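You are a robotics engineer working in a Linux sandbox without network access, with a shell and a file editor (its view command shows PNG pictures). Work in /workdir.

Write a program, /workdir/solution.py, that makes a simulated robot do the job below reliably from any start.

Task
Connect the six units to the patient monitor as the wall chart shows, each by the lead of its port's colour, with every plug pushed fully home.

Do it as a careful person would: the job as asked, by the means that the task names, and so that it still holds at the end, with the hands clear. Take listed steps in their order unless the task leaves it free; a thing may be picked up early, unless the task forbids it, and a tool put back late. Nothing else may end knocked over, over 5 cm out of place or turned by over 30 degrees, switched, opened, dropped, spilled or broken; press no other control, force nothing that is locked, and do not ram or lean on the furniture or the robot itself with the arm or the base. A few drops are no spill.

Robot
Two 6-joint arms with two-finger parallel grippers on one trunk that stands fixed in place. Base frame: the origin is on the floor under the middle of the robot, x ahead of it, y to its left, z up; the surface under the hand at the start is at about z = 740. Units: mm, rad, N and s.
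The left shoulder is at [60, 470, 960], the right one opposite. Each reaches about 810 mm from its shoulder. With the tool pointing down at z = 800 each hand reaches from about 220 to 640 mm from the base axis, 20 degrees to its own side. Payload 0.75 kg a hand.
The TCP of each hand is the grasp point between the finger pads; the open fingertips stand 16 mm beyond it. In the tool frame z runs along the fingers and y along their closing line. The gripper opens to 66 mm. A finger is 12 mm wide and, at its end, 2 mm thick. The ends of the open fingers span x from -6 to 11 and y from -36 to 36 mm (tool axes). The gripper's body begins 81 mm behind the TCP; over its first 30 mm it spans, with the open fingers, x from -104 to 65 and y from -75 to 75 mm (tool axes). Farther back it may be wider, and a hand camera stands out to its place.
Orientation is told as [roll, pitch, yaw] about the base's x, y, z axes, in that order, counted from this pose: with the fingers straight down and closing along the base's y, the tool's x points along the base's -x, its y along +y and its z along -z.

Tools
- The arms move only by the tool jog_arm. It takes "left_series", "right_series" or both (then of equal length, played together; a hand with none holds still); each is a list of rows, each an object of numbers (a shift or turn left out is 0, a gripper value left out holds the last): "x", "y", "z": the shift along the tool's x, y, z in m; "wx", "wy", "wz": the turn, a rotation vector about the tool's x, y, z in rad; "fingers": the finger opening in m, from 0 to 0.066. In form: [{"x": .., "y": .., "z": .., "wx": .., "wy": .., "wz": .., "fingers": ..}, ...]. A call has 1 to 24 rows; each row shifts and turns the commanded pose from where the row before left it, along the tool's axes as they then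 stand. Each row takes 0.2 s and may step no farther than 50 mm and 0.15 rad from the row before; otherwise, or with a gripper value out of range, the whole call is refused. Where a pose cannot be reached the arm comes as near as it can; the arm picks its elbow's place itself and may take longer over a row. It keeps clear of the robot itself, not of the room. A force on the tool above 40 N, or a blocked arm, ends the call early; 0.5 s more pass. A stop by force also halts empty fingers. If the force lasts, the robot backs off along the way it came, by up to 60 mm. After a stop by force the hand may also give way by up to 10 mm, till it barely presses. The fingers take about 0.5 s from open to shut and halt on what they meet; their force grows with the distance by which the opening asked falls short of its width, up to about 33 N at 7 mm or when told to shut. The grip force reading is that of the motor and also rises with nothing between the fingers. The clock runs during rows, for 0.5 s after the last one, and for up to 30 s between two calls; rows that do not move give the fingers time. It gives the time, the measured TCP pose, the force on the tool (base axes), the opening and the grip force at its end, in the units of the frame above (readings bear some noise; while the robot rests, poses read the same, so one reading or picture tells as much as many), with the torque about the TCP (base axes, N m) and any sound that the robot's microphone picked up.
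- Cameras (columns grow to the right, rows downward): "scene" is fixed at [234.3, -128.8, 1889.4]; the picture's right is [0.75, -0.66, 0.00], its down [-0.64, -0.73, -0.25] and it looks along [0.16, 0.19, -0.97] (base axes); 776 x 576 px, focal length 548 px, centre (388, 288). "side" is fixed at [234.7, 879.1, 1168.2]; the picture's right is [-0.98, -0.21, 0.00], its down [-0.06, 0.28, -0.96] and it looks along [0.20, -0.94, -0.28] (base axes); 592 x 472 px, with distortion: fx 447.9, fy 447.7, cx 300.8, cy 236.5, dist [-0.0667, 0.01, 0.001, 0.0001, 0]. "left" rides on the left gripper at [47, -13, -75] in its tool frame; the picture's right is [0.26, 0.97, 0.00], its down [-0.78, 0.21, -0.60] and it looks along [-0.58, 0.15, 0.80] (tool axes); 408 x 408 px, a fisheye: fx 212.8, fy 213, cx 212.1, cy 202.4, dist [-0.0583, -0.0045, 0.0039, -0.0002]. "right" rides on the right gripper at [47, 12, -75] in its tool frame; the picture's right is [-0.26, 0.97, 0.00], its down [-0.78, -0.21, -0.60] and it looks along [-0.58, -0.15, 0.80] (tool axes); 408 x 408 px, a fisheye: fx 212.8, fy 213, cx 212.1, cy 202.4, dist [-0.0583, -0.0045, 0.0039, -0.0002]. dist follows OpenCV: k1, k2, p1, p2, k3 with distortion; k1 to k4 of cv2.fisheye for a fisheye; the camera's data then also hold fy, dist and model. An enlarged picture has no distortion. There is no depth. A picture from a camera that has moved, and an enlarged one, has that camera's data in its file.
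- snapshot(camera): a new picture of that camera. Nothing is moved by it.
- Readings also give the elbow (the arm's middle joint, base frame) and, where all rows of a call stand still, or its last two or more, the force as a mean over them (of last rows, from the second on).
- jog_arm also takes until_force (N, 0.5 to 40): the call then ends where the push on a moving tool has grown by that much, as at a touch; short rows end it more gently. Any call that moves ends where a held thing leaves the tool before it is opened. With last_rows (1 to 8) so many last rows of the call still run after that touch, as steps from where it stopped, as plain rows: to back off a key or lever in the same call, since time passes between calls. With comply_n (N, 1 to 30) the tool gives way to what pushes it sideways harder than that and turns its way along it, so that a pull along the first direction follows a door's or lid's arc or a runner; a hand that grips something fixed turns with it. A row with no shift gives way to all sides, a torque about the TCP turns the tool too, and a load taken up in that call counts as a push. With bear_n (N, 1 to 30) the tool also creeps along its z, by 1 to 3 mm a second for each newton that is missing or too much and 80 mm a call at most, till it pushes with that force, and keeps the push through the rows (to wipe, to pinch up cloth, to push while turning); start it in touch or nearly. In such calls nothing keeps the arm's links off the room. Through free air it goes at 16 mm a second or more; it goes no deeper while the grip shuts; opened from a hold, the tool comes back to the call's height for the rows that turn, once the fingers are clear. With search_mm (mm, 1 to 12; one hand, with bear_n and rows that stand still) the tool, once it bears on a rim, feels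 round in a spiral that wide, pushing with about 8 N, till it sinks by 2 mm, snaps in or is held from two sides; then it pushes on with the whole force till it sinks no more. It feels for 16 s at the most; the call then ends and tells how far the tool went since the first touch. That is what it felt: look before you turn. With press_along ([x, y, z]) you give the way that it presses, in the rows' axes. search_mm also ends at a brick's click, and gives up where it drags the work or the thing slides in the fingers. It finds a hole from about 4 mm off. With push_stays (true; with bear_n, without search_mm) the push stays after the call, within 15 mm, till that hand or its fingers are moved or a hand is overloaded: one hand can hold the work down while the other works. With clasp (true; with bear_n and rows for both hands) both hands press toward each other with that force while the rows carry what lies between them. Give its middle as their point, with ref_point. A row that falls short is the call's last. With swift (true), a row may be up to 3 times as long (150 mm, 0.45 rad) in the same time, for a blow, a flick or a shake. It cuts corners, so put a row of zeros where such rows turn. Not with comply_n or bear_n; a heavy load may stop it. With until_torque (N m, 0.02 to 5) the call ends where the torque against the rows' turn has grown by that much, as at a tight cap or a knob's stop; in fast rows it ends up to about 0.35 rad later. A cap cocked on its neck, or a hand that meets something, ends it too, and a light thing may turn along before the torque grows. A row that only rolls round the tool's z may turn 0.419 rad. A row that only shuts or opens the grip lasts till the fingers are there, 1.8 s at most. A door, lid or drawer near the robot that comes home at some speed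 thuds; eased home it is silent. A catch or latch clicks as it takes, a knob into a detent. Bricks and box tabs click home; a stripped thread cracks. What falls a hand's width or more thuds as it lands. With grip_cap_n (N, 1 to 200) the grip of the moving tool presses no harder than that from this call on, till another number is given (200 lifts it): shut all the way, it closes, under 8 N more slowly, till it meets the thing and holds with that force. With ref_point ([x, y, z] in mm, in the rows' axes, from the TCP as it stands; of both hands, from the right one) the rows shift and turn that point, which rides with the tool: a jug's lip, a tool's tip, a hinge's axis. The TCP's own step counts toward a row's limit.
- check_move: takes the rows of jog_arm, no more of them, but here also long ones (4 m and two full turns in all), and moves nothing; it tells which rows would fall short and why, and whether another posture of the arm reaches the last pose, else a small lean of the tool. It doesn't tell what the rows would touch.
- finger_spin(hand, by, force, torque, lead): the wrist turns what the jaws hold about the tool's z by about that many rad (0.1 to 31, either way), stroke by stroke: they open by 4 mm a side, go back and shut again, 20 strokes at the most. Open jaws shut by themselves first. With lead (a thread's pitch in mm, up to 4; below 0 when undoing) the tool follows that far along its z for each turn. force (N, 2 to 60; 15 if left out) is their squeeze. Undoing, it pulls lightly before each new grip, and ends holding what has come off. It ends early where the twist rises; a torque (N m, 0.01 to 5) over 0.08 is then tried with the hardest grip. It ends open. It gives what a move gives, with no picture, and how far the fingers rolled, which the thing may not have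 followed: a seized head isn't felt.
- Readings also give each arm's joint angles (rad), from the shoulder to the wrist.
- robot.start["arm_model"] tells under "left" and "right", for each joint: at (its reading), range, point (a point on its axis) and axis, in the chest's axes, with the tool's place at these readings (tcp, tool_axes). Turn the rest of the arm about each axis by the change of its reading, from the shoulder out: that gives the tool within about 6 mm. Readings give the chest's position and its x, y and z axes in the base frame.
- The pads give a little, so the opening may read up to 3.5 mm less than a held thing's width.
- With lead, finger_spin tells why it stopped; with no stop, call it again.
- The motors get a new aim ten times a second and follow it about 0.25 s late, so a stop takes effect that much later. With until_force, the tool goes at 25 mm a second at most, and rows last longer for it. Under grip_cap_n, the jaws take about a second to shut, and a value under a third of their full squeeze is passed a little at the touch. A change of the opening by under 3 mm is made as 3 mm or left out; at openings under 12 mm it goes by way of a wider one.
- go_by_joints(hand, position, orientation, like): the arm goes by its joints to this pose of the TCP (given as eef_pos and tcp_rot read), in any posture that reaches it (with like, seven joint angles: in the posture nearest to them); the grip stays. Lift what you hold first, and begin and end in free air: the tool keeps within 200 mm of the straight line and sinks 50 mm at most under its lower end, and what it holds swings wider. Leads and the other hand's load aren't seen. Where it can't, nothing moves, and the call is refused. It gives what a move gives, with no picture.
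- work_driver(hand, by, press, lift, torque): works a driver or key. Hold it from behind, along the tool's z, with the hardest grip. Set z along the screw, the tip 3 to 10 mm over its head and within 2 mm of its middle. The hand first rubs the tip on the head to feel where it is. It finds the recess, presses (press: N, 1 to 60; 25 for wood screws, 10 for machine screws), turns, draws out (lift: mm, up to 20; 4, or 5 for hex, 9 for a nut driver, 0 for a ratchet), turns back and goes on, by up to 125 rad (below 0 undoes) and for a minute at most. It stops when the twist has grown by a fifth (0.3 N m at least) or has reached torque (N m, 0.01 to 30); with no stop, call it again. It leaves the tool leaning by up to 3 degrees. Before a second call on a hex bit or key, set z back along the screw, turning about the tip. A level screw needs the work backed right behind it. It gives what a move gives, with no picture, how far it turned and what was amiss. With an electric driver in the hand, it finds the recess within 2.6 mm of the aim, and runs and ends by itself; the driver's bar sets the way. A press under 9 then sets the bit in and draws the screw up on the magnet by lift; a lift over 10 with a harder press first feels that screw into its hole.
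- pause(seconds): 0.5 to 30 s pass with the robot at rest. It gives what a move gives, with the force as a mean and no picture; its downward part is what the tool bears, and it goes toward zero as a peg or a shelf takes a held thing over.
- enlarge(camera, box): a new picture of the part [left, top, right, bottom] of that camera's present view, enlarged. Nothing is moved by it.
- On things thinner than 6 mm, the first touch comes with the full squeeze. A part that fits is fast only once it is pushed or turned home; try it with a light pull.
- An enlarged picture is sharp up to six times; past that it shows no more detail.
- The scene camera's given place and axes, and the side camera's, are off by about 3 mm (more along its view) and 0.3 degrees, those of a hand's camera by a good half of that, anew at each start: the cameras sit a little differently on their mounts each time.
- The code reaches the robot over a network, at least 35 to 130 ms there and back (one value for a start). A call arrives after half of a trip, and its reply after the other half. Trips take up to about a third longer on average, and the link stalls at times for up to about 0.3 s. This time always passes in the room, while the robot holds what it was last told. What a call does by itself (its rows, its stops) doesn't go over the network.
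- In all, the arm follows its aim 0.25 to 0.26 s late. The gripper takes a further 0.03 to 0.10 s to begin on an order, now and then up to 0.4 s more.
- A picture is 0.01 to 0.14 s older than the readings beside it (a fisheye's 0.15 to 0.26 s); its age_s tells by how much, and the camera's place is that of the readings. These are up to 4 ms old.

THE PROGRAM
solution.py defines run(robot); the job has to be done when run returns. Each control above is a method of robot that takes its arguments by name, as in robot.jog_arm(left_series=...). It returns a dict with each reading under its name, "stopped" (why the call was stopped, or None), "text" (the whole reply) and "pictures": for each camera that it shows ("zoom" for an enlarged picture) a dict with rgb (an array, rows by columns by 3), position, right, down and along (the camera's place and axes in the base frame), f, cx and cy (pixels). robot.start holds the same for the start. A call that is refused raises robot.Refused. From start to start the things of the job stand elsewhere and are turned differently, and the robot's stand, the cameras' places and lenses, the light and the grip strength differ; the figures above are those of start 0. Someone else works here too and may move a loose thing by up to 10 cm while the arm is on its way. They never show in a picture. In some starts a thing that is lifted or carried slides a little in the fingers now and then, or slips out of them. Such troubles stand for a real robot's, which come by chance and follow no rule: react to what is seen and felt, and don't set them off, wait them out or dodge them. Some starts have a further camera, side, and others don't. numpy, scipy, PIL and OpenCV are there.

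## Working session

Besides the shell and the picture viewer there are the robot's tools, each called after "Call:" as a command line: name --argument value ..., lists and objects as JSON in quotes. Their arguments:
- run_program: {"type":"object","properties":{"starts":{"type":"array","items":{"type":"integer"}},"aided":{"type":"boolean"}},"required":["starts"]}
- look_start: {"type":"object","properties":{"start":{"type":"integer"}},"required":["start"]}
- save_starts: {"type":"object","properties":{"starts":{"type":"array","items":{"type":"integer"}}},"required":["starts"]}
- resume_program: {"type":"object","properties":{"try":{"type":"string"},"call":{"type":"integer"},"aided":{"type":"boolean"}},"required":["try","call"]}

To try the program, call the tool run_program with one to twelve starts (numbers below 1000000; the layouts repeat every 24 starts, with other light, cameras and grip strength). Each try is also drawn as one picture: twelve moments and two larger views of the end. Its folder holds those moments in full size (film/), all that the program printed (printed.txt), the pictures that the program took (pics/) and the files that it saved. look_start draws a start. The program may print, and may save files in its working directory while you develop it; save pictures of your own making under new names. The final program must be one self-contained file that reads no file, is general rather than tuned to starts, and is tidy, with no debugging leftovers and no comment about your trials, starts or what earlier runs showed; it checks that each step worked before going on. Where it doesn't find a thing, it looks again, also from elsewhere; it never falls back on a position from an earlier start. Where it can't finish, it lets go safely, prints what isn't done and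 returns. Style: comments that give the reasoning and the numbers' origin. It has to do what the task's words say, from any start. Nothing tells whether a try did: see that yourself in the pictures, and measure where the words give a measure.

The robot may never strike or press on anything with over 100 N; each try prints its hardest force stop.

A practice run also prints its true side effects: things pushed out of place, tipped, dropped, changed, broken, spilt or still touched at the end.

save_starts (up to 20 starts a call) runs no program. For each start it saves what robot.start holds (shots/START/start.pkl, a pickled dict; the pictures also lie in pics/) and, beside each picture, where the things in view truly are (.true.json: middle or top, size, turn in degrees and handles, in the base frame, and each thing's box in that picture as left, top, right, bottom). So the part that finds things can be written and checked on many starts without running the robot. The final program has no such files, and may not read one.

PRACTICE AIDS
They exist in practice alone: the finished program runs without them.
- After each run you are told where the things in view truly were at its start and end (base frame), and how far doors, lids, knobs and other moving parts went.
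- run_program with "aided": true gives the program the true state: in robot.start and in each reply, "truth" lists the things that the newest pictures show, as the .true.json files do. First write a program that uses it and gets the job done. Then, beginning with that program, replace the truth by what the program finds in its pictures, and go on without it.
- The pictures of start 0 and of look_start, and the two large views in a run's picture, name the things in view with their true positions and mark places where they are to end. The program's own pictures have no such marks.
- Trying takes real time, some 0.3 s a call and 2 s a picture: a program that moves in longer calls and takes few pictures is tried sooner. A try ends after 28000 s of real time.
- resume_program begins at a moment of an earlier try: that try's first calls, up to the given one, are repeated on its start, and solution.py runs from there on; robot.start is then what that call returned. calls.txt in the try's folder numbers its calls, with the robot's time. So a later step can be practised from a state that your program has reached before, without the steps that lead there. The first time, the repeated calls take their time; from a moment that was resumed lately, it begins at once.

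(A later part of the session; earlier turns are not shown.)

```bash
cd /workdir && cat src/m7_job.py
```

```text
from m6_ways import *

# ---------------------------------------------------------------- the job
USUAL_ORDER = 'orange', 'yellow', 'blue', 'red', 'black', 'green'  # on each side, from the units towards the robot
AIMS = ((0, 0), (0, 0), (0, 1.5), (0, -1.5))  # mm off the port's middle, try by try
# A tip that has found its hole slides in by 4 mm before its catch resists; the green one by 8, a jack by 12.
FOUND = {'yellow': 6., 'red': 2., 'blue': 2., 'green': 4., 'black': 2., 'orange': 6.}


class Askew(Trouble):
    """The plug sits in the fingers so that it cannot go on."""


def fuse(T, cov, fit):
    """The belief (T, cov) after a fit that started from it."""
    info, pull = fit.evidence()
    cov = np.linalg.inv(np.linalg.inv(cov) + info)
    return nudge(T, cov @ (pull + info @ offset(T, fit.pose))), cov


def close(A, B, shift, angle):
    d = offset(A, B)
    return norm(d[:3]) < shift and norm(d[3:]) < angle


def between_pads(held, opening):
    """The pads centre a plug and turn it along themselves. Shut to under 15 mm, they hold it by its broad faces."""
    axis = held[:3, 0]
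    held = frame(turn(np.cross(axis, unit(axis * [1, 0, 1]))) @ held[:3, :3], held[:3, 3] * [1, 0, 1])
    return held if opening > 15 else rolled(squared(held, 0), -np.copysign(np.pi / 2, off_pads(held)))


def crowded(view, plug):
    """Whether something lies where the fingertips shut on a plug: things have sharp edges, shadows have not."""
    P = apply(level(plug), lattice(np.r_[-9:8], np.r_[-21:-11, 12:22], [-4]).reshape(17, 2, 10, 3))
    light = np.log(view.sample(view.project(P), cv2.blur(view.rgb, (3, 3))) + 15)
    steps = np.hypot(light[2:, :, 1:-1] - light[:-2, :, 1:-1], light[1:-1, :, 2:] - light[1:-1, :, :-2]).max(-1)
    steps *= crosses_box(apply(inv(plug), view.eye), apply(inv(plug), P[1:-1, :, 1:-1]), [0, 0, 0], BODY + 2) > 1
    note('beside', np.sort(steps.ravel())[-10].round(2))  # DEV
    return (steps > .5).sum() >= 10


def crossing(fit, colour, ahead, aside):
    """How many mm2 of a cable of a colour are seen in a zone along a plug, at the height of its top."""
    P = apply(level(fit.pose), lattice(ahead, np.r_[-aside:aside + 1], [BODY[2]]).reshape(len(ahead), -1, 3))
    return fit.view.area(P, colour, .4)


class Job(Leads):
    def __init__(self, robot):
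        super().__init__(robot)
        self.task = None    # (colour, device) of the plug in hand
        self.target = None  # the pose of the plug that is being gone for
        self.proud = set()  # plugs that are in, but stand off their plates
        self.strayed = {}   # for each lead, whether it lay far from its own side when its turn came
        self.on_top = set()  # the leads that have been laid over others
        self.covering = set()  # (upper, lower) of the long leads of which one is seen to lie on the other
        self.laid = {}      # by device: where the plug that is bound for it has just been laid down
        self.tugs = collections.Counter()

    def insist(self, step, *arguments):
        return any(self.attempt(step, *arguments) for _ in range(3))

    def prepare(self):
        """Whether both arms could be calibrated on the monitor; the units are then looked for."""
        for arm in self.arms:
            self.insist(arm.command, PARK)
        if not all(self.insist(self.calibrate, arm) for arm in self.arms):
            return False
        for side in (-1, 1, -1, 1):
            self.attempt(self.find_units, side)
        self.colours = [colour for colour in COLOURS if colour in self.devices]
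        save(self)  # DEV
        return True

    def back_up_devices(self):
        """Of the units on one side, those that stand farthest out go first, as they are in the way of the others."""
        for _ in range(2):
            if self.attempt(self.back_up_monitor):
                break
            self.attempt(self.find_device, 'blue', 'monitor')
        self.backed = self.devices['monitor']
        for colour in sorted(self.colours, key=lambda colour: (self.devices[colour][1, 3] * self.busy.side < 0,
                                                               -self.slack(colour))):
            note('slack', colour, '%.0f' % self.slack(colour))  # DEV
            if self.slack(colour) > 8:
                self.attempt(self.back_up, colour)

    def find_leads(self):
        """Looks along the whole table. A cable that crosses a plug lies on it; one that crosses the strand behind a
        plug may pass under it, unless it has been laid there."""
        fits = {colour: [] for colour in COLOURS}
        for y in self.busy.side * np.array([440, 240, 0, -240, -440]):
            self.overlook(y)
            for colour in COLOURS:
                self.spot_plugs(colour, fits[colour])
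        self.covering = {(upper, lower) for upper, lower in itertools.permutations(set(COLOURS) - set(SHORT), 2)
                         for fit in fits[lower] if crossing(fit, upper, np.r_[-13:14], 8) > 10
                         or upper in self.on_top and crossing(fit, upper, np.r_[-75:1], 16) > 25}
        if self.runs_into_unit('black'):
            self.draped.add('black')

    def draw_off(self, colour, bearing=np.pi, far=100):
        """A loop that lies on top of a unit hangs across its port, and would catch on its corner. One that lies on a
        short lead would ride along on it."""
        save(self)  # DEV
        self.locate(colour)
        plug, way = self.way_off(colour, bearing, far)
        note('ROUND', colour, 'off', eul(plug).round(), way.arm.hand, np.round(way.grip), eul(way.spot)[[0, 1, 5]].round())  # DEV
        self.task = colour, 'monitor'
        self.grasp(colour, self.hover(colour, plug, way), way)
        self.deliver(*self.task, way)
        self.on_top.add(colour)
        self.attempt(self.locate, colour)

    def lift_clear(self, colour, plugs):
        """A short lead that is linked with a long one would drag it across the table. Lifted, it sheds it."""
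        save(self)  # DEV
        plug, way, path = self.way_aloft(colour, plugs)
        note('ROUND', colour, 'aloft', eul(plug).round(), way.arm.hand, np.round(way.grip), eul(way.spot)[[0, 1, 5]].round())  # DEV
        self.task = colour, 'monitor'
        self.grasp(colour, self.hover(colour, plug, way), way)
        way.arm.glide(raised(way.arm.pose, LIFT))
        way.arm.swing(path, stride=22, rest=3)
        self.set_down(*self.task, way)
        self.on_top.add(colour)
        self.strayed[colour] = False  # with the inner plug taken first, the other is not dragged
        self.attempt(self.locate, colour)

    def unlink(self):
        """Both short leads are looked at before either is moved, as one may come to lie across the other."""
        tangles = {colour: self.tangles(colour) for colour in SHORT if colour in set(self.colours) - self.on_top}
        for colour, (plugs, uppers) in tangles.items():
            for upper in uppers:
                self.draw_off(upper, 1.8 * self.side(upper), 170)
            if plugs:
                self.lift_clear(colour, plugs)

    def find_humps(self):
        for colour in sorted(set(SHORT) & set(self.colours), key=lambda colour: -self.busy.side * self.side(colour)):
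            self.humped |= self.humps(colour)

    def sort_leads(self):
        """Puts the leads in the order that disturbs the others least: a lead drags the plugs that lie in its loop, and
        its cable comes to hang over those that lie between it and its ports. One that lies on another of its length
        would itself be dragged by that one. A hump would be toppled by a short lead, and roll its plugs over.

        Else the short leads go first, as they end up inside the arcs of the long ones; then the side whose arm is
        farther from the monitor, as its plugs may have to be laid out for the other arm.
        """
        def within(corners, other):
            return sum(ramp(depth_in(corners, T), -25, 0) for T in self.loose[other]) if corners else 0

        harm, far_side = collections.Counter(), -np.sign(apply(self.bench, [-155, 0, 0])[1])
        for colour, other in itertools.permutations(self.colours, 2):
            length = 150 if colour in SHORT else 250  # of the lead, laid double
            loop = [apply(T, [x, 0, 0]) for T in self.loose[colour] for x in (0, -length)]
            harm[colour, other] += within(loop + self.arc(colour), other) + within(loop, other)
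            if (colour, other) in self.covering or colour in self.on_top and {colour, other} == set(SHORT):
                harm[other, colour] += 5
            if colour in self.humped and other in SHORT and self.side(other) == self.side(colour):
                harm[other, colour] += 3
        note('harm', {a[:3] + '>' + b[:3]: round(float(h), 1) for (a, b), h in harm.items() if h})  # DEV
        usual = sorted(self.colours, key=lambda c: (c not in SHORT and self.side(c) != far_side, USUAL_ORDER.index(c)))
        self.colours = min(itertools.permutations(usual),
                           key=lambda order: round(sum(harm[pair] for pair in itertools.combinations(order, 2)), 1))
        note('ORDER', self.colours)  # DEV

    def hover(self, colour, plug, way):
        """Goes over a plug and gives its pose as seen from there; a look from straight above cannot tell its roll."""
        self.travel(way.arm, way.q, opening=way.grip.opening(plug))
        fit = fit_loose(way.arm.view(plug[:3, 3], 40), colour, plug, self.behind_seats)
        note('standoff', fit.hits, '%.2f' % fit.share, eul(inv(plug) @ fit.pose).round(1), eul(fit.pose).round())  # DEV
        if fit.share < .5 or fit.hits < 45:
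            raise Trouble(f'the {colour} plug is no longer where it was')
        return fit

    def grasp(self, colour, fit, way):
        def in_reach(plug):
            """At the end of its reach the hand cannot follow every tilt of a plug, and keeps to the one planned."""
            tool = grip.pose(plug, self.table)
            planned = forward(arm.hand, way.q) @ inv(tool) @ plug
            return plug if arm.follow(arm.q, [tool]) else frame(planned[:3, :3], plug[:3, 3])

        arm, grip = way.arm, way.grip
        plug, cov = fuse(fit.pose, spread(3, 3, 2, .1, .1, .1), fit)
        if crowded(fit.view, plug):
            grip = grip._replace(clear=max(grip.clear, OVER_CABLE))
        near = shifted(grip.pose(in_reach(plug), self.table), 14 * grip.leaning(plug)[:3, 2])
        arm.glide(near, rest=2, fingers=grip.opening(plug))
        fit = Fit(arm.view(plug[:3, 3], 26), plug, cov + spread(.7, .7, .7, .015, .015, .015), plug_model(colour))
        note('near', fit.hits, '%.2f' % fit.share, eul(inv(plug) @ fit.pose).round(1), eul(fit.pose).round(1))  # DEV
        self.shut_on(arm, colour, in_reach(fit.pose if fit.share > .5 else plug), grip)
        self.loose[colour] = [T for T in self.loose[colour] if norm((T - plug)[:3, 3]) > 15]

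    def reach_down(self, arm, tool, snug=None):
        """Friction can take the hand 5 mm astray, so that a finger lands on the plug; it then comes down in steps. If
        it still lands on something, that may be a plug close by, and the fingers go between the two, opened snugly."""
        def arrived():
            return arm.pose[2, 3] - tool[2, 3] < 5.5

        arm.creep(tool)
        if arrived():
            return close(arm.pose, tool, 1.3, .03) or arm.creep(tool)
        down = frame(turn([0, np.pi / 2, 0]), tool[:3, 3])
        for opening in (None, snug)[:1 + bool(snug)]:
            arm.relax()
            if opening:
                arm.glide(raised(tool, 30))
                arm.grip(opening)
            Push(arm, inv(tool) @ down, down).line_up((30, 24, 19, 15, 10, 5, 0))
            note('STEPWISE', opening, eul(inv(tool) @ arm.pose).round(1))  # DEV
            if arrived():
                return
        raise Trouble('something lies under the fingers')

    def shut_on(self, arm, colour, plug, grip):
        """The pads give by 1 to 1.4 mm; less means that a cable is pinched too, and the plug is taken higher up. A body
        that is taken over its corners may roll onto its faces."""
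        self.reach_down(arm, grip.pose(plug, self.table), grip.width + 1)
        held = inv(arm.pose) @ plug
        arm.grip(0)
        note('shut', arm.opening, 'of %.1f' % grip.width, grip.clear)  # DEV
        if arm.opening > grip.width - .85 and grip.clear < OVER_CABLE:
            arm.grip(grip.width + 5)
            return self.shut_on(arm, colour, plug, grip._replace(clear=OVER_CABLE))
        if not 11.5 < arm.opening < grip.width:
            raise Trouble(f'the fingers shut on {arm.opening:.0f} mm, not on the {colour} plug alone')
        arm.held = between_pads(held, arm.opening)

    def inspect(self, arm, colour):
        """Sees how the plug now sits in the fingers; gives whether that is much as it was."""
        view, before = arm.view(apply(arm.pose, arm.held[:3, 3]), 28), arm.held
        guess = between_pads(before, arm.opening)
        rolls = [0] if abs(np.sin(2 * off_pads(guess))) < .12 else np.radians([0, -12, 12, -24, 24, -36, 36])
        fit = max((fit_held(view, colour, rolled(guess, roll)) for roll in rolls), key=lambda fit: fit.share)
        note('in hand', fit.hits, '%.2f' % fit.share, eul(inv(arm.held) @ inv(view.tool) @ fit.pose).round(1), arm.opening)  # DEV
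        if arm.opening < 11 or fit.share < .6:
            raise Trouble(f'the {colour} plug is not seen in the fingers')
        arm.held = inv(view.tool) @ fit.pose
        return close(before, arm.held, 3, .05)

    def carry(self, arm, colour, options):
        """Takes the first of the options for carry_path that is free, and gives the last pose of it. The plug never
        sits quite as planned, so the way may come 3 mm closer to things than the plan did."""
        for option, leeway in itertools.product(options, (0, 3)):
            path = self.carry_path(arm, colour, arm.q, *option, leeway)
            if path:
                arm.swing(path, stride=30, rest=3)
                return option[2][-1]
        raise Askew(f'no free way for the {colour} plug')

    def let_go(self, arm):
        arm.relax()
        arm.grip(max(RELEASE_OPENING, min(arm.opening + 6, 40)))
        arm.held = None
        ways_out = [raised(along(arm.pose, 0, 0, -back), up) for back, up in ((25, 25), (45, 0), (0, 40))]
        free = self.free(arm, 0, [arm.q])
        arm.glide(max(ways_out, key=lambda T: bool(path := arm.follow(arm.q, [T])) and free(np.array(path)).all()), rest=2)

    def set_down(self, colour, name, way):
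        """Sets a held plug on the way's spot. There it is let go, or the hand pivots on it: in a grip of 3 N it cannot
        spring away, yet the table keeps it level. If it has tipped up all the same, the hand would meet the monitor, so
        the fingers open just enough for it to drop flat."""
        arm = way.arm
        held, goal, onward = self.landing(colour, arm.held, way.spot)
        arm.glide(self.carry(arm, colour, [(held, goal, onward)]) @ inv(held), rest=2)
< truncated lines 268-388 >
...lour])
            push = Push(arm, nose, rolled(along(self.port(colour, name), 0, *aim), roll_of(seat)))
            push.line_up((GAP, 19, 14, 10, 6, 2))
            entered = self.press(push, colour, name)
            note('HOME' if arm.snapped else 'STUCK' if entered else 'MISSED', colour, name, push.tip.round(1), 'roll %.0f' % np.degrees(roll_of(seat)))  # DEV
            if entered:  # pulling back now would drag the device along
                self.leave(push, colour, name)
                return arm.snapped or self.check(colour, name)
            arm.view(apply(arm.pose, arm.held[:3, 3]), 40)  # DEV
            push.withdraw(GAP)
        raise Trouble(f'the {colour} plug did not go into the {label(name)}')

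    def check(self, colour, name):
        """Looks whether a plug sits against its plate. One that has not snapped in, or stands off in two looks, is
        pushed again; one whose colour is missing in two looks is no longer counted."""
        key, gone, off, pushes = (colour, name), 0, 0, 0
        for look in range(10):
            view = self.find_device(colour, name, (0, 60, -60)[look % 3])
            seat = along(self.port(colour, name), -BODY[0])
            fit = fit_seated(view, colour, seat)
            gap = -offset(seat, fit.pose)[0]
            body = view.cover(apply(fit.pose, lattice((-12, -9, -6, -3), (-5, 0, 5), [0])), colour, .75).mean()
            note('CHECK', colour, name, fit.hits, '%.2f' % fit.share, eul(inv(seat) @ fit.pose).round(1), '%.2f' % body)  # DEV
            if fit.share < .55:
                gone += body < .3
                if gone == 2:
                    return self.home.discard(key)
            elif gap < (1.9 if pushes else 1.4) and (pushes or key not in self.proud):  # at its catch: 2.3 mm or more
                return self.proud.discard(key)
            elif pushes == 5:
                return
            elif (off := off + 1) > 1 or key in self.proud:
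                self.proud.add(key)
                self.push_again(colour, name, fit, pushes)
                off, pushes = 0, pushes + 1

    def square_up(self, push, name):
        """Swings a unit by its plug, about the corner that bears on the rail, until it stands flush."""
        skew = self.skew(name)
        corner, steps = along(self.devices[name], DEPTH, -HALF_WIDTH * np.sign(skew)), int(abs(skew) / .05) + 1
        swing = corner @ upright([0, 0, 0], -skew / steps) @ inv(corner)
        for _ in range(steps):
            push.line, self.devices[name] = swing @ push.line, swing @ self.devices[name]
            push.step(.5, 7)
        push.step(.5, 12)
        push.line = along(push.line, 0, push.tip[1])
        note('SQUARED %.1f' % np.degrees(skew))  # DEV

    def push_again(self, colour, name, fit, count):
        """The arm whose shoulder is nearer the port's axis pushes straighter; at the monitor the arms take turns, as
        each cocks the plug its own way. A hand that cannot lean with a rolled plug takes it over its corners."""
        self.task, roll = (colour, name), np.degrees(roll_of(fit.pose))
        square = min((0, 90, -90), key=lambda across: abs(roll + across)) if colour in ROUND else 0
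        grips = [Grip(tilt, False, square - share * (roll + square), OVER_CABLE)
                 for share in (0, .5, 1) for tilt in (45, 52)]
        arms = sorted(self.arms, key=lambda arm: abs(apply(inv(level(fit.pose)), SHOULDER[arm.hand])[1]),
                      reverse=name == 'monitor' and count % 2 == 1)
        ways = [way for arm in arms for way, _ in self.grasps(fit.pose, grips, [arm])]
        if not ways:
            raise Trouble(f'the {colour} plug in the {label(name)} cannot be reached')
        arm, grip = ways[0].arm, ways[0].grip
        self.travel(arm, ways[0].q, opening=grip.opening(fit.pose))
        plug = Fit(arm.view(fit.pose[:3, 3], 35), fit.pose, spread(1.5, 1.5, 1.5, .05, .01, .01), plug_model(colour, True)).pose
        arm.glide(shifted(grip.pose(plug, self.table), 12 * grip.leaning(plug)[:3, 2]), rest=2)
        self.shut_on(arm, colour, plug, grip)
        nose = along(arm.held, BODY[0] + TIP[colour])
        tip = arm.pose @ nose
        push = Push(arm, nose, along(tip, -offset(self.port(colour, name), tip)[0]))
        if name != 'monitor' and abs(self.skew(name)) > .02 and push.strongest(HALF_WIDTH / DEPTH) < 40:
            self.square_up(push, name)
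        self.press(push, colour, name, 2 + 3 * count)
        note('AGAIN', colour[:3] + '/' + name[:3], 'home' if arm.snapped else 'stuck')  # DEV
        self.leave(push, colour, name)

    def pairs(self, colour, plugs):
        """(plug, device) in the order to be tried. A lead lies as a U and ends as one, so the left plug belongs in
        the left port. The monitor comes first, unless the lead has strayed: either way the other plug then trails on
        the side of its own port, and the two strands never cross. A long lead keeps to that order even with the wrong
        plug, or its other plug would end up under its own cable."""
        outward = np.mean([self.outward(colour, T) for T in plugs])
        strayed = self.strayed.setdefault(colour, outward < (20 if colour in SHORT else 190))
        names = [name for name in ('monitor', colour)[::-1 if strayed else 1] if (colour, name) not in self.home]
        if len(plugs) == 2:
            a, b = plugs
            lies_as_u = norm((a - b)[:3, 3]) < 100 and a[:3, 0] @ b[:3, 0] > 0
            a_is_left = np.cross((a + b)[:3, 0], (a - b)[:3, 3])[2] > 0 if lies_as_u else a[1, 3] > b[1, 3]
            plugs = [a, b] if a_is_left == (self.devices[names[0]][1, 3] > self.devices[names[1]][1, 3]) else [b, a]
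        if names[0] in self.laid:  # the plug that was begun with stays the right one, wherever the other has trailed
            spot = self.laid.pop(names[0])
            plugs = sorted(plugs, key=lambda T: norm((T - spot)[:3, 3]))
        return list(zip(2 * plugs, names) if colour in SHORT else zip(plugs, 2 * names[:1]))

    def way_down(self, arm, colour, name, pivot):
        arguments = colour, arm.pose @ arm.held, name, [(Way(arm, None, None), arm.held, arm.q)]
        return pivot and self.way_by_pivot(*arguments) or self.way_by_release(*arguments)

    def lift(self, arm, colour, name, spot=None):
        """Lifts a plug over the cables that hang from the ports; less, if none is in its way and it is either bound
        for a spot on the table or the first of a short lead. A second jack goes higher, lest it spear a loop."""
        line = np.linspace(arm.pose, self.port(colour, name) if spot is None else spot, 30)
        crosses = any(depth_in(arc, T) > -10 for arc in self.arcs() for T in line)
        if spot is not None or colour in SHORT and not self.seats(colour):
            height = PORT_HEIGHT + 5 if crosses else LIFT
        else:
            height = PORT_HEIGHT + (35 if colour in SHORT else 5)
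        arm.glide(raised(arm.pose, height))

    def deliver(self, colour, name, way):
        """Takes a plug that has just been grasped along its way. One that the cable twists in the fingers is set down
        and gripped anew."""
        arm = way.arm
        self.lift(arm, colour, name, way.spot)
        for _ in range(3):
            try:
                if way.spot is not None:
                    self.set_down(colour, name, way)
                    if not way.then:
                        return
                    self.lift(arm, colour, name)
                return self.plug_in(arm, colour, name)
            except Askew:  # pivoting mends neither a slide nor a grip by the wrong faces
                way = self.way_down(arm, colour, name, apply(inv(arm.held), PAD)[0] < 4 and arm.opening > 15)
                note('ASKEW', way and eul(way.spot).round())  # DEV
                if not way:
                    break
        raise Trouble(f'the {colour} plug sits askew in the fingers')

    def make_ready(self, colour):
        """Finds a lead's unit and backs it up; first any on its side that has been drawn out, as that may bar it."""
        for other in self.colours:
            if other != colour and self.side(other) == self.side(colour) and self.slack(other) > 25:
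                self.attempt(self.settle, other, other)
        if not self.attempt(self.settle, colour, colour) and (colour, colour) not in self.home:
            self.find_device(colour, colour)  # so long as it is seen, the plug itself can push it back

    def choose(self, colour, plug, name):
        """A way for a plug; one that leads to a far spot is chosen anew after a look at that place.

        A long lead that has strayed was dragged by its loop, and may still be hooked round another. Taking one plug
        440 mm out draws the other through.
        """
        hooked = self.strayed[colour] and colour not in SHORT and not self.seats(colour)
        for looked in (False, True):
            way = hooked and self.way_by_pivot(colour, plug, name, beyond=440) or self.way(colour, plug, name)
            if looked or not way or way.spot is None or abs(way.spot[1, 3] - self.survey.eye[1]) < 150:
                return way
            self.overlook(apply(inv(self.floor()), way.spot[:3, 3])[1])

    def connect(self, colour):
        """Takes one of a lead's plugs to its port; or, where it cannot go there as it lies, to a better spot."""
        self.target = None
        self.make_ready(colour)
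        pairs = self.pairs(colour, self.locate(colour))
        self.target = pairs[0][0]
        if self.under_cables(self.target[:3, 3], 15) and self.tugs[colour] < 2:  # the hand would lift that cable too
            return self.tug(colour)
        for plug, name in pairs:
            self.task = colour, name
            for _ in range(3):
                self.target, way = plug, self.choose(colour, plug, name)
                if not way:
                    break
                note('WAY' if way.spot is None else 'ROUND', colour, name, eul(plug).round(), way.arm.hand, np.round(way.grip), '' if way.spot is None else eul(way.spot)[[0, 1, 5]].round(), 'pivot' * bool(way.then))  # DEV
                fit = self.hover(colour, plug, way)
                crossed = any(crossing(fit, other, np.r_[-14:24], 9) > 50 for other, _ in self.home if other != colour)
                if crossed and self.tugs[colour] < 2:
                    note('CROSSED')  # DEV
                    return self.tug(colour)
                if close(plug, fit.pose, 10, .17):
                    self.grasp(colour, fit, way)
                    return self.deliver(colour, name, way)
                plug = fit.pose
        self.target = pairs[0][0]
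        raise Trouble(f'the {colour} plug lies out of reach')

    def recover(self):
        """Frees the hand after trouble: a plug that is still held is laid on the open table."""
        arm = self.busy or self.arms[0]
        arm.relax()
        if arm.held is not None and arm.opening > 11:
            colour, name = self.task
            tip = apply(inv(self.port(colour, name)) @ arm.pose @ arm.held, [BODY[0] + TIP[colour], 0, 0])
            if tip[0] > FOUND[colour] + 2 and norm(tip[1:]) < 8:
                self.home.add(self.task)
                self.proud.add(self.task)
                self.let_go(arm)
                return self.check(colour, name)
            arm.grip(0)
            way = self.way_down(arm, colour, name, False) or next((
                Way(arm, None, None, spot) for spot, _ in self.spots(colour, arm.pose @ arm.held, name)
                if self.carry_path(arm, colour, arm.q, *self.landing(colour, arm.held, spot), 3)), None)
            if way:
                return self.set_down(colour, name, way)
        if arm.pose[2, 3] < self.table + 60 or arm.opening < 20:
            self.let_go(arm)

    def attempt(self, step, *arguments):
        """Whether a step went through; if not, the hand is freed."""
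        try:
            step(*arguments)
            return True
        except Trouble as trouble:
            trouble_seen(self, trouble)  # DEV
        for _ in range(3):
            try:
                self.recover()
                break
            except Trouble as further:
                note('FURTHER', further)  # DEV
        return False

    def take_stock(self, colour):
        """A lead that does not go straight in may have dragged others, and with them what they are plugged into."""
        for other in sorted(self.colours, key=lambda other: -self.busy.side * self.devices[other][1, 3]):
            if (other, other) in self.home and other != colour:
                self.attempt(self.find_device, other, other)
        self.attempt(self.settle, colour, 'monitor')

    def connect_lead(self, colour):
        """Two troubles in a row mean that the plug lies badly, so it is then drawn elsewhere by its cable."""
        troubles, self.laid = 0, {}
        for _ in range(9):
            before = len(self.seats(colour))
            if before == 2:
                return
            save(self)  # DEV
            troubles = 0 if self.attempt(self.connect, colour) else troubles + 1
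            self.rounds[colour] = (self.rounds[colour] + 1) * (len(self.seats(colour)) == before)
            if troubles >= 2 and len(self.seats(colour)) < 2:
                save(self)  # DEV
                self.attempt(self.tug, colour)
            if troubles or len(self.seats(colour)) == before and self.home:
                self.take_stock(colour)

    def connect_all(self):
        """A lead may catch on one that is in already, so at the end every plug is looked at once more."""
        for _ in range(3):
            for colour in self.colours:
                self.connect_lead(colour)
            save(self)  # DEV
            self.attempt(self.settle, 'blue', 'monitor')
            for key in sorted(self.home, key=lambda key: -self.busy.side * self.port(*key)[1, 3]):
                self.attempt(self.check, *key)
            if len(self.home - self.proud) == 2 * len(self.colours):
                return

    def finish(self):
        for arm in sorted(self.arms, key=lambda arm: arm is not self.busy):
            if arm.held is not None:
                self.attempt(self.let_go, arm)
            self.insist(self.travel, arm, PARK)
        for colour in COLOURS:
            for name in ('monitor', colour):
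                if (colour, name) not in self.home - self.proud:
                    print(f'Not done: the {colour} lead is not home in the {label(name)}.')


def run(robot):
    job = Job(robot)
    if job.prepare():
        job.insist(job.find_leads)
        for colour in sorted(job.draped.intersection(job.colours)):
            job.insist(job.draw_off, colour)
        job.insist(job.unlink)
        job.back_up_devices()
        if job.on_top:
            job.insist(job.find_leads)
        job.attempt(job.find_humps)
        job.sort_leads()
        job.connect_all()
    job.finish()
```

```bash
cd /workdir && sed -n 260,328p src/m6_ways.py
```

```text
    def landing(self, colour, held, spot):
        """For carry_path: the poses that set a plug down on a spot, with plug and fingertips just off the table.
        A keyed plug that is held by its broad faces is leant over, as it falls flat from 36 degrees on; to either
        side by turns, since its cable's twist may be against it."""
        lean = .8 * (-1) ** self.rounds[colour] * (colour not in ROUND)
        carried = squared(held, .4) if abs(off_pads(held)) < 1 else rolled(squared(held, 0), lean)
        tool = spot @ inv(carried)
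        lowest = min(underside(tool @ held), apply(tool, fingertips(RELEASE_OPENING))[:, 2].min())
        spot = raised(spot, self.table + 1.5 - lowest)
        return carried, raised(spot, LIFT), [spot]

    def ways_in(self, colour, plug, name, arms, leans=2):
        """(cost, way) for the ways that take a plug to a port in one go."""
        for way, held in self.grasps(plug, plugging_grips(colour, plug, name), arms):
            for lean, approach in zip(range(leans), self.approaches(way.arm, held, colour, name)):
                path = self.carry_path(way.arm, colour, way.q, *approach)
                if path:
                    # Short ways are best, a square grip, and a well bent wrist at both ends, where it must be exact.
                    # A hand that leans far back pushes straighter, but its camera may get under a hump in the cable.
                    yield (np.abs(np.diff([way.q] + path, axis=0)).sum() + 15 * max(0, .45 - abs(way.q[4]))
                           + 25 * max(0, .45 - abs(path[-1][4])) + 2 * (way.q[4] < 0) + 3 * lean
                           + (.5 if colour in self.humped else -.05) * way.grip.tilt
                           + 5 * acrosses(colour, plug, True).index(way.grip.across)), way
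                    break

    def spots(self, colour, plug, name):
        """Places on the open table for a plug, bare and near ones first; with each, where the plug would come to rest
        if it were let go, or None if it would spring round.

        A lead is a springy U. It turns its plug by 0.3 degrees for each mm that the plug is moved aside, or back along
        the U, until it trails behind it. It takes back nearly all of any other turn, and a quarter of the way.
        """
        floor, port, heading = self.floor(), self.port(colour, name)[:3, 3], self.heading(colour, plug)
        x, y, _ = np.clip(apply(inv(floor), plug[:3, 3]), [-230, -480, 0], [-40, 480, 0])
        spots = [floor @ upright([x + dx, y + dy, 0], heading + yaw)
                 for dx, dy, yaw in lattice(np.r_[-150:121:30], np.r_[-570:571:30], np.radians(np.r_[-180:180:20]))
                 if -231 < x + dx < -39 and abs(y + dy) < 481 and abs(wrap(heading + yaw)) < 2]
        for seat in self.seats(colour):  # the lead is known to span its two ports, and to reach to where it is
            span = max(190, norm(seat[:3, 3] - port), norm((seat - plug)[:3, 3]) + 5)
            spots = [T for T in spots if norm((T - seat)[:3, 3]) < span]
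        moves = np.array([(T - plug)[:3, 3] * [1, 1, 0] for T in spots])
        ahead, aside, _ = (moves @ level(plug)[:3, :3]).T
        natural = .005 * (aside + np.minimum(ahead, 0) * np.sign(heading) * (not self.seats(colour)))
        trailing = np.arctan2(aside * np.sign(natural), ahead) % (2 * np.pi) + .01
        natural = trailing * np.tanh(natural / trailing)
        strains = wrap(np.array([yaw_of(T) for T in spots]) - yaw_of(floor)) - heading - natural
        zones = np.array([apply(T, lattice(np.r_[-25:27 + TIP[colour]:3], np.r_[-21:22:3], [-3])) for T in spots])
        vacated = (np.abs(apply(inv(along(level(plug), -15)), zones)) < [35, 14, 99]).all(-1)
        costs = (2500 * (self.survey.clutter(zones, colour) * ~vacated).mean(1) + .6 * norm(moves) + 70 * np.abs(strains)
                 + .3 * norm(plug[:3, 3] + moves - port) + [4 * self.overhang(colour, T) for T in spots])
        kept = 1 - np.minimum(.25, 55 / (norm(moves) + 1))
        costs += 300 * self.under_cables(plug[:3, 3] + [moves, kept[:, None] * moves], 25).sum(0)
        for arc, back in itertools.product(self.arcs(), (0, 40)):  # springing back, it would slip under that lead
            costs += 100 * ramp(np.array([depth_in(arc, along(T, -back)) for T in spots]), -25, 15)
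        for twin in self.loose[colour]:
            beside = (twin - plug)[:3, 3] * [1, 1, 0]
            if norm(beside) > 15:  # neither onto the other plug, nor across its strand
                costs += 10 * np.maximum(0, 42 - norm(moves - beside))
                costs += 2 * np.maximum(0, moves @ unit(beside)) * (norm(beside) < 90)
        rests = [upright(plug[:3, 3] + share * move, yaw_of(plug) + share * angle + .15 * strain)
                 if abs(strain) < .45 else None for share, move, angle, strain in zip(kept, moves, natural, strains)]
        return [(spots[i], rests[i]) for i in np.argsort(costs)]

    def holds(self, plug, grips, arms):
        """(way, the plug in the tool frame, the posture with the plug just lifted) for each arm's best grips."""
        grasps = [grasp for arm in arms for grasp in itertools.islice(self.grasps(plug, grips, [arm]), 8)]
        return [(way, held, nearest(way.arm.hand, raised(forward(way.arm.hand, way.q), LIFT - STANDOFF), way.q))
                for way, held in sorted(grasps, key=lambda grasp: grips.index(grasp[0].grip))]
```

```bash
cd /workdir && sed -n 266,392p src/m7_job.py
```

```text
        held, goal, onward = self.landing(colour, arm.held, way.spot)
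        arm.glide(self.carry(arm, colour, [(held, goal, onward)]) @ inv(held), rest=2)
        if not way.then:
            self.loose[colour].append(way.spot)
            self.laid = {name: way.spot}
            return self.let_go(arm)
        plug = upright([*(arm.pose @ held)[:2, 3], self.table + BODY[2]], yaw_of(arm.pose @ held))
        tool = way.then.pose(plug, self.table)
        tool = shifted(tool, plug[:3, 0] * (apply(arm.pose - tool, PAD) @ plug[:3, 0]))
        arm.grip(0, 3)
        arm.glide(raised(tool, 2))
        self.reach_down(arm, tool)
        arm.held = between_pads(inv(arm.pose) @ plug, arm.opening)
        note('pivoted', arm.opening, arm.reply[arm.hand + '_gripper_force'], eul(inv(tool) @ arm.pose).round(1))  # DEV
        arm.grip(0)
        self.inspect(arm, colour)
        if name == 'monitor' and (arm.pose @ arm.held)[2, 0] > .06:
            note('RESEAT')  # DEV
            arm.grip(way.then.width + 4)
            self.shut_on(arm, colour, plug, way.then)

    def tug(self, colour):
        """Draws a plug that cannot be found or grasped onto the open table by its cable. One that is not seen at all
        is taken to lie beyond the stretch of cable that is farthest from the other end."""
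        self.tugs[colour] += 1
        ends = self.seats(colour) + self.loose[colour] or [self.port(colour, colour)]
        plug = self.target
        strands = self.strands(colour, (ends[-1] if plug is None else plug)[:3, 3])
        if plug is None and strands:
            last = max(strands, key=lambda T: norm((T - ends[0])[:3, 3]) - T[0, 3])
            plug = shifted(last, 50 * unit((last - ends[0])[:3, 3] * [1, 1, 0]))
        strand, way = self.way_by_cable(colour, self.floor() if plug is None else plug, strands)
        note('TUG', colour, eul(plug).round(), eul(strand).round(), way.arm.hand, np.round(way.grip), eul(way.spot).round())  # DEV
        arm, move = way.arm, (way.spot - strand)[:3, 3]
        self.travel(arm, way.q, opening=22)
        for height in (20, 8):
            middle = raised(strand, 2.5 - BODY[2])[:3, 3]
            seen = [apply(inv(strand), T[:3, 3]) for T in find_shapes(arm.view(middle, 35), CABLE_SHAPE, colour, middle, 40, self.hidden)
                    if abs(T[:3, 0] @ strand[:3, 0]) > .8]
            if seen:
                strand = along(strand, 0, min(seen, key=norm)[1])
            elif height == 20:
                raise Trouble(f'the {colour} cable is no longer where it was')
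            arm.glide(raised(way.grip.pose(strand, self.table), height), rest=2)
        self.reach_down(arm, raised(way.grip.pose(strand, self.table), -1.5))
        arm.grip(0)
        note('cable', arm.opening)  # DEV
        held, goal, onward = self.landing(colour, inv(arm.pose) @ strand, shifted(strand, move))
        arm.glide(raised(arm.pose, LIFT))
        arm.glide(raised(self.carry(arm, colour, [(held, goal, onward)]) @ inv(held), 6), rest=2)
        self.let_go(arm)

    def sight_port(self, arm, colour, name):
        def covered(view, P):
            T = inv(view.tool @ arm.held)
            return self.behind_seats(view, P) | (crosses_box(apply(T, view.eye), apply(T, P), [0, 0, 0], BODY + 1) < 1)
        for side, up in ((0, 0), (18, 10), (0, 25), (-36, 0)):  # plug, finger or cable may hide the plate
            if side or up:
                arm.glide(raised(along(arm.pose, 0, arm.side * side), up), rest=3)
            view = arm.view(self.port(colour, name)[:3, 3], 60 if name == 'monitor' else 40)
            if self.sight(view, colour, name, 30, covered):
                return
        raise Trouble(f'the {colour} port of the {label(name)} was not seen')

    def twist(self, push, line, side):
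        """Rolls a push off its line as far as the arm is free to. A tip that turns in its socket slides in on half the
        force, as the friction then mostly acts against the turn."""
        free = self.free(push.arm, 0, opening=2 * BODY[1] + 6, leeway=3)
        for push.line in (rolled(line, side * angle) for angle in (.15, .08, 0)):
            path = push.arm.follow(push.arm.q, [push.pose(push.tip[0])])
            if path and free(np.array(path)).all():
                return

    def press(self, push, colour, name, daring=2):
        """Pushes a plug in, harder whenever it stalls, until it is home, the device gives way or the hand is about to
        touch the monitor. Gives whether its tip found the hole. It snaps 2 mm before it is home."""
        # A unit that stands askew bears on the rail by one corner; a push towards that corner does not turn it, and
        # one that slants past its corners would swing it round. From 20 N on it would rear up, so it is held down.
        light = name != 'monitor'
        skew = self.skew(name) * light
        slant = -HALF_WIDTH / DEPTH * np.sign(skew) * ramp(abs(skew), .02, .06)
        most = min(36, push.strongest(HALF_WIDTH / DEPTH) + daring) if light else 36
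        note('skew %.1f most %.0f' % (np.degrees(skew), most))  # DEV
        arm, line, sides, force, length = push.arm, push.line, itertools.cycle((1, -1)), 2, 4
        monitor = [box(self.devices['monitor'], *MONITOR, 0)]
        while force < most and push.tip[0] < 100 and clearance(arm, arm.q, monitor, arm.opening)[0] > .5:
            last = arm.snapped
            if colour in ROUND and force > 10 and push.tip[0] > FOUND[colour] + 3 and not last:
                self.twist(push, line, next(sides))
            try:  # the lead for the next step presses too, and the robot stops at a reading of 40 N
                made = push.step(length if norm(arm.force) < 28 else .5, force, slant, light * max(0, force - 14) / 4)
            except Trouble:
                break
            if last or norm(arm.force) > 37 or norm(push.tip[1:]) > 6 and push.tip[0] > FOUND[colour] + 2:
                break
            if arm.snapped:
                length = 2
            elif made < 1.2 and force > 2 and push.tip[0] < FOUND[colour] + (force > 15):
                return False
            elif made < 1.5:
                force, length = force + (5 if force < 15 else 3), 1.5
            else:
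                length = 4 if force < 12 else 1.5
        return arm.snapped or push.tip[0] > FOUND[colour]

    def leave(self, push, colour, name):
        """Lets go of a plug in its port; a tip that went deeper than it is long has slid the device."""
        self.devices[name] = along(self.devices[name], max(0, push.tip[0] - TIP[colour] - 1.5))
        self.home.add((colour, name))
        (self.proud.discard if push.arm.snapped else self.proud.add)((colour, name))
        self.let_go(push.arm)

    def plug_in(self, arm, colour, name):
        for aim in AIMS:
            for _ in range(3):
                seat = self.carry(arm, colour, self.approaches(arm, arm.held, colour, name))
                if self.inspect(arm, colour):
                    break
            else:
                raise Askew(f'the {colour} plug keeps slipping')
            self.sight_port(arm, colour, name)
            save(self)  # DEV
            nose = along(for_port(colour, arm.held), BODY[0] + TIP[colour])
            push = Push(arm, nose, rolled(along(self.port(colour, name), 0, *aim), roll_of(seat)))
            push.line_up((GAP, 19, 14, 10, 6, 2))
            entered = self.press(push, colour, name)
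            note('HOME' if arm.snapped else 'STUCK' if entered else 'MISSED', colour, name, push.tip.round(1), 'roll %.0f' % np.degrees(roll_of(seat)))  # DEV
```

```bash
cd /workdir && cat rec.py pc.sh ev.sh nt.sh; cat exp/e11.py exp/e20.py; ./pc.sh 051; ./pc.sh 052; ls
```

```text
"""offline access to a run: Rec(run).view(call) / .state(call) with the classes of src/"""
import sys,pickle,glob,re,copy,cv2,numpy as np
from mont import mont
src=''.join(re.sub(r'^from (\w+) import \*\n+','',open(f).read(),flags=re.M)+'\n' for f in sorted(glob.glob('/workdir/src/m*.py'))+['/workdir/exp/log.py'])
open('/tmp/all_src.py','w').write(src);exec(compile(src,'/tmp/all_src.py','exec'))
def note(*a): pass
class U(pickle.Unpickler):
    def persistent_load(s,p): return globals().get(p,Trouble)
class Rec:
    def __init__(s,run):
        s.dir=f'/workdir/runs/{run}';s.log=pickle.load(open(s.dir+'/log.pkl','rb'))
        m=re.search(r'restored (\S+)/state_(\d+)',open(s.dir+'/printed.txt').read());s.base=int(m.group(2)) if m else 0
        s.states={int(f.split('_')[-1][:-4]):f for f in glob.glob(s.dir+'/state_*.pkl')}
        if m: s.states.setdefault(s.base,f'/workdir/runs/{m.group(1)}/state_{s.base}.pkl')
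        s.notes=[l.rstrip('\n') for l in open(s.dir+'/notes.txt')]
    def calls(s,pattern): return [int(l.split()[0]) for l in s.notes if re.search(pattern,l)]
    def state(s,n):
        B=U(open(s.states[max([k for k in s.states if k<=n] or [min(s.states)])],'rb')).load()
        for k,v in dict(laid={},humped=set(),rounds=collections.Counter(),on_top=set(B.draped),covering=set()).items(): B.__dict__.setdefault(k,v)
        return B
    def colour(s,n): return [l.split()[2] for l in s.notes if re.match(r'\d+ (WAY|ROUND)',l) and int(l.split()[0])<=n][-1]
    def at(s,n):
        B=s.state(n);r=[r for _,_,r in s.log[:n-s.base+1] if 'left_eef_pos' in r][-1]
        for a in B.arms: a.read(r)
        return B
    def picture(s,n):
        p=dict(list(s.log[n-s.base][2]['pictures'].values())[0])
        if p['rgb'] is None:
            fs=sorted(glob.glob(s.dir+'/pics/*.png'),key=lambda f:int(f.split('/')[-1].split('_')[0]))
            after=sum(len(r.get('pictures',{})) for _,_,r in s.log[n-s.base:]);p['rgb']=cv2.imread(fs[-after])[:,:,::-1]
        if p['rgb'].ndim<3: p['rgb']=cv2.imdecode(p['rgb'],1)
        return p
    def view(s,n,B=None):
        B=B or s.at(n);return View(s.picture(n),B.arms[s.log[n-s.base][1]['camera']=='right'])
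def draw(view,fit=None,text='',w=408,gamma=.7,P=None):
    im=(255*np.clip(view.rgb[:,:,::-1]/220,0,1)**gamma).astype(np.uint8);k=w/im.shape[1];im=cv2.resize(im,None,fx=k,fy=k,interpolation=cv2.INTER_CUBIC)
    dot=lambda p,c:cv2.circle(im,tuple(np.clip((np.array(p)+.5)*k*8-4,-9999,99999).astype(int).tolist()),int(8*max(1,k*.7)),c,-1,cv2.LINE_AA,3)
    if fit is not None and hasattr(fit,'debug'):
        Q,edges,normals,good,seen=fit.debug
        for p,e,n,g,s in zip(view.project(apply(fit.pose,Q)),edges,normals,good,seen):
            dot(p,(255,128,0) if not s else (0,255,0) if g and abs((p-e)@n)<1.5 else (255,0,255))
    for p in [] if P is None else view.project(P): dot(p,(255,255,0))
    im=im[::-1,::-1].copy();cv2.putText(im,text,(4,16),0,.5,(0,0,0),3);cv2.putText(im,text,(4,16),0,.5,(0,255,255),1);return im
#!/bin/bash
for d in $(ls -d runs/$1_* | sort -t t -k3 -n); do echo "== ${d#runs/}"; grep "pieces\|humps\|ORDER\|TROUBLE" $d/notes.txt | grep -v "'red': 0, 'blue': 0, 'green': 0" | cut -c1-100; done
#!/bin/bash
./nt.sh $1 $2 ${3:-99999} | grep "WAY\|ROUND\|TROUBLE\|FURTHER\|HOME\|STUCK\|MISSED\|AGAIN\|TUG\|ASKEW\|RESEAT\|ORDER${4:+\\|$4}" | sed 's/the \(left\|right\) arm was stopped: //; s/ roll 0$//' | cut -c1-125
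#!/bin/bash
# nt.sh RUN from to [extra grep -v pattern]
awk -v a=$2 -v b=${3:-99999} '$1>=a && $1<=b' runs/$1/notes.txt | grep -v "  gap \|saved\|skew\|grip off${4:+\\|$4}" | sed 's/\[ */[/g; s/ *\]/]/g; s/\. / /g; s/\.\]/]/g; s/  */ /g' | cut -c1-170
def main(robot):
    fresh=robot.start['time']<1
    B=Job(robot) if fresh else again(robot)
    B.proud=getattr(B,'proud',set());B.colours=getattr(B,'sequence',None) or B.colours
    try:
        if fresh: B.prepare()
        if B.survey is None: B.insist(B.find_leads);B.todo=True
        if getattr(B,'todo',0):
            for c in sorted(B.draped): B.insist(B.draw_off,c)
            B.insist(B.unlink)
            B.back_up_devices();B.on_top and B.insist(B.find_leads);note("covering",B.covering);B.attempt(B.find_humps);B.sort_leads();B.todo=False
        B.connect_all()
        for y in (300,0,-300)[::int(B.busy.side)]: B.overlook(y)
        B.finish()
    except Abort: pass
    finally: print('home',len(B.home),B.proud)
def main(robot):
    B=Job(robot);B.prepare();B.insist(B.find_leads)
    for c in SHORT: B.attempt(B.tangles,c)
    B.attempt(B.find_humps);B.sort_leads()
== 051_start0
76 pieces yellow [5903, 0, 0, 0] False []
81 pieces orange [3234, 2050, 206, 0] False []
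90 ORDER ('orange', 'yellow', 'black', 'green', 'blue', 'red')
== 051_start1
91 pieces yellow [3766, 2012, 0, 0] True []
96 pieces orange [5775, 0, 0, 0] False []
104 ORDER ('orange', 'yellow', 'black', 'green', 'blue', 'red')
== 051_start2
93 pieces yellow [3982, 1807, 0, 0] True []
98 pieces orange [5929, 76, 0, 0] False []
107 ORDER ('orange', 'yellow', 'blue', 'red', 'black', 'green')
== 051_start3
76 pieces yellow [5825, 0] False []
82 pieces orange [3174, 2342, 619, 0] False []
91 ORDER ('orange', 'yellow', 'black', 'green', 'blue', 'red')
== 051_start4
76 pieces yellow [5997, 0, 0, 0] False []
82 pieces orange [5552, 464, 39, 0] False []
86 humps yellow {'red': 0, 'blue': 1, 'green': 0}
91 ORDER ('orange', 'yellow', 'black', 'green', 'blue', 'red')
== 051_start5
102 pieces yellow [6113, 0, 0, 0] False []
107 pieces orange [5888, 0, 0, 0] False []
116 ORDER ('orange', 'yellow', 'black', 'green', 'blue', 'red')
== 051_start7
82 pieces yellow [5950, 0, 0, 0] False []
87 pieces orange [5784, 10, 6, 4] False []
96 ORDER ('orange', 'yellow', 'green', 'black', 'blue', 'red')
== 051_start8
75 pieces yellow [5468, 0, 0, 0] False []
80 pieces orange [6009, 9, 0, 0] False []
89 ORDER ('orange', 'yellow', 'black', 'green', 'blue', 'red')
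== 051_start9
82 pieces yellow [5776, 0, 0, 0] False []
87 pieces orange [3113, 2632, 0, 0] True []
95 humps yellow {'red': 1, 'blue': 372, 'green': 0}
95 ORDER ('orange', 'blue', 'yellow', 'red', 'black', 'green')
== 051_start10
78 pieces yellow [6297, 0, 0, 0] False []
86 pieces orange [5651, 919, 4, 1] False []
94 ORDER ('orange', 'yellow', 'blue', 'red', 'black', 'green')
== 051_start17
77 pieces yellow [5652, 0, 0, 0] False []
83 pieces orange [2865, 1445, 1365, 9] False ['red', 'blue']
91 humps yellow {'red': 0, 'blue': 2, 'green': 0}
91 ORDER ('orange', 'yellow', 'blue', 'red', 'black', 'green')
== 051_start198
77 pieces yellow [6109, 0, 0, 0] False []
83 pieces orange [3078, 2615, 0, 0] True []
91 ORDER ('orange', 'yellow', 'black', 'green', 'blue', 'red')
== 052_start11
84 pieces yellow [5800, 0, 0, 0] False []
89 pieces orange [2746, 2246, 593, 0] False []
97 ORDER ('yellow', 'orange', 'blue', 'red', 'black', 'green')
== 052_start12
77 pieces yellow [5628, 0, 0, 0] False []
82 pieces orange [6204, 0, 0, 0] False []
91 ORDER ('orange', 'yellow', 'blue', 'red', 'black', 'green')
== 052_start13
73 pieces yellow [5751, 0, 0, 0] False []
78 pieces orange [6192, 1464, 52, 44] False []
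87 ORDER ('orange', 'yellow', 'black', 'green', 'blue', 'red')
== 052_start14
82 pieces yellow [3736, 2141, 0, 0] True []
87 pieces orange [5992, 0, 0, 0] False []
96 ORDER ('yellow', 'orange', 'blue', 'red', 'black', 'green')
== 052_start15
82 pieces yellow [5828, 0, 0, 0] False []
87 pieces orange [5645, 0, 0] False []
96 ORDER ('yellow', 'orange', 'green', 'black', 'blue', 'red')
== 052_start16
85 pieces yellow [5550, 0, 0, 0] False []
90 pieces orange [5590, 117, 0, 0] False []
99 ORDER ('orange', 'yellow', 'black', 'green', 'blue', 'red')
== 052_start18
72 pieces yellow [5627, 0, 0, 0] False []
78 pieces orange [5853, 0, 0, 0] False []
82 humps yellow {'red': 4, 'blue': 0, 'green': 0}
86 ORDER ('orange', 'yellow', 'black', 'green', 'blue', 'red')
== 052_start19
81 pieces yellow [6010, 0, 0, 0] False []
86 pieces orange [5658, 0, 0, 0] False []
94 ORDER ('orange', 'yellow', 'black', 'green', 'blue', 'red')
== 052_start20
82 pieces yellow [5900, 0, 0] False []
87 pieces orange [5794, 0, 0, 0] False []
96 ORDER ('orange', 'yellow', 'blue', 'red', 'black', 'green')
== 052_start21
79 pieces yellow [5635, 0, 0, 0] False []
84 pieces orange [6066, 0, 0, 0] False []
93 ORDER ('orange', 'yellow', 'blue', 'red', 'black', 'green')
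== 052_start22
79 pieces yellow [5961, 0, 0, 0] False []
84 pieces orange [3072, 2766, 0, 0] True []
92 ORDER ('orange', 'yellow', 'green', 'black', 'blue', 'red')
== 052_start23
80 pieces yellow [5709, 0, 0, 0] False []
85 pieces orange [5623, 0, 0, 0] False []
93 ORDER ('orange', 'yellow', 'black', 'green', 'red', 'blue')
an.py
an2.py
an3.py
arm.py
ba.py
base.py
build.py
dbg.py
e.py
e_.py
ed.py
ev.sh
exp
expbase.py
g1.py
lay.py
mo.py
mont.py
ms.py
near.py
ns.sh
nt.sh
old
pc.sh
pics
plan_view.py
plot.py
push17.pkl
pv.py
rec.py
replay.py
runs
shots
show.py
solution.py
src
src_030
src_033
src_036
src_039
src_040
src_041
src_042
src_043
src_046
src_047
src_050
start0
strip.py
surveys.py
sv.py
t1.py
t10.py
t11.py
t12.py
t13.py
t14.py
t15.py
t16.py
t17.py
t18.py
t19.py
t2.py
t20.py
t21.py
t22.py
t23.py
t24.py
t25.py
t26.py
t27.py
t28.py
t29.py
t3.py
t30.py
t31.py
t32.py
t33.py
t34.py
t35.py
t36.py
t37.py
t38.py
t39.py
t4.py
t40.py
t41.py
t42.py
t43.py
t44.py
t45.py
t46.py
t47.py
t48.py
t49.py
t5.py
t50.py
t51.py
t52.py
t53.py
t54.py
t55.py
t56.py
t57.py
t58.py
t59.py
t6.py
t60.py
t61.py
t62.py
t63.py
t64.py
t65.py
t66.py
t67.py
t68.py
t7.py
t70.py
t71.py
t72.py
t73.py
t74.py
t75.py
t8.py
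t80.py
t81.py
t82.py
t83.py
t9.py
tab.py
tr.py
v
vis.py
```

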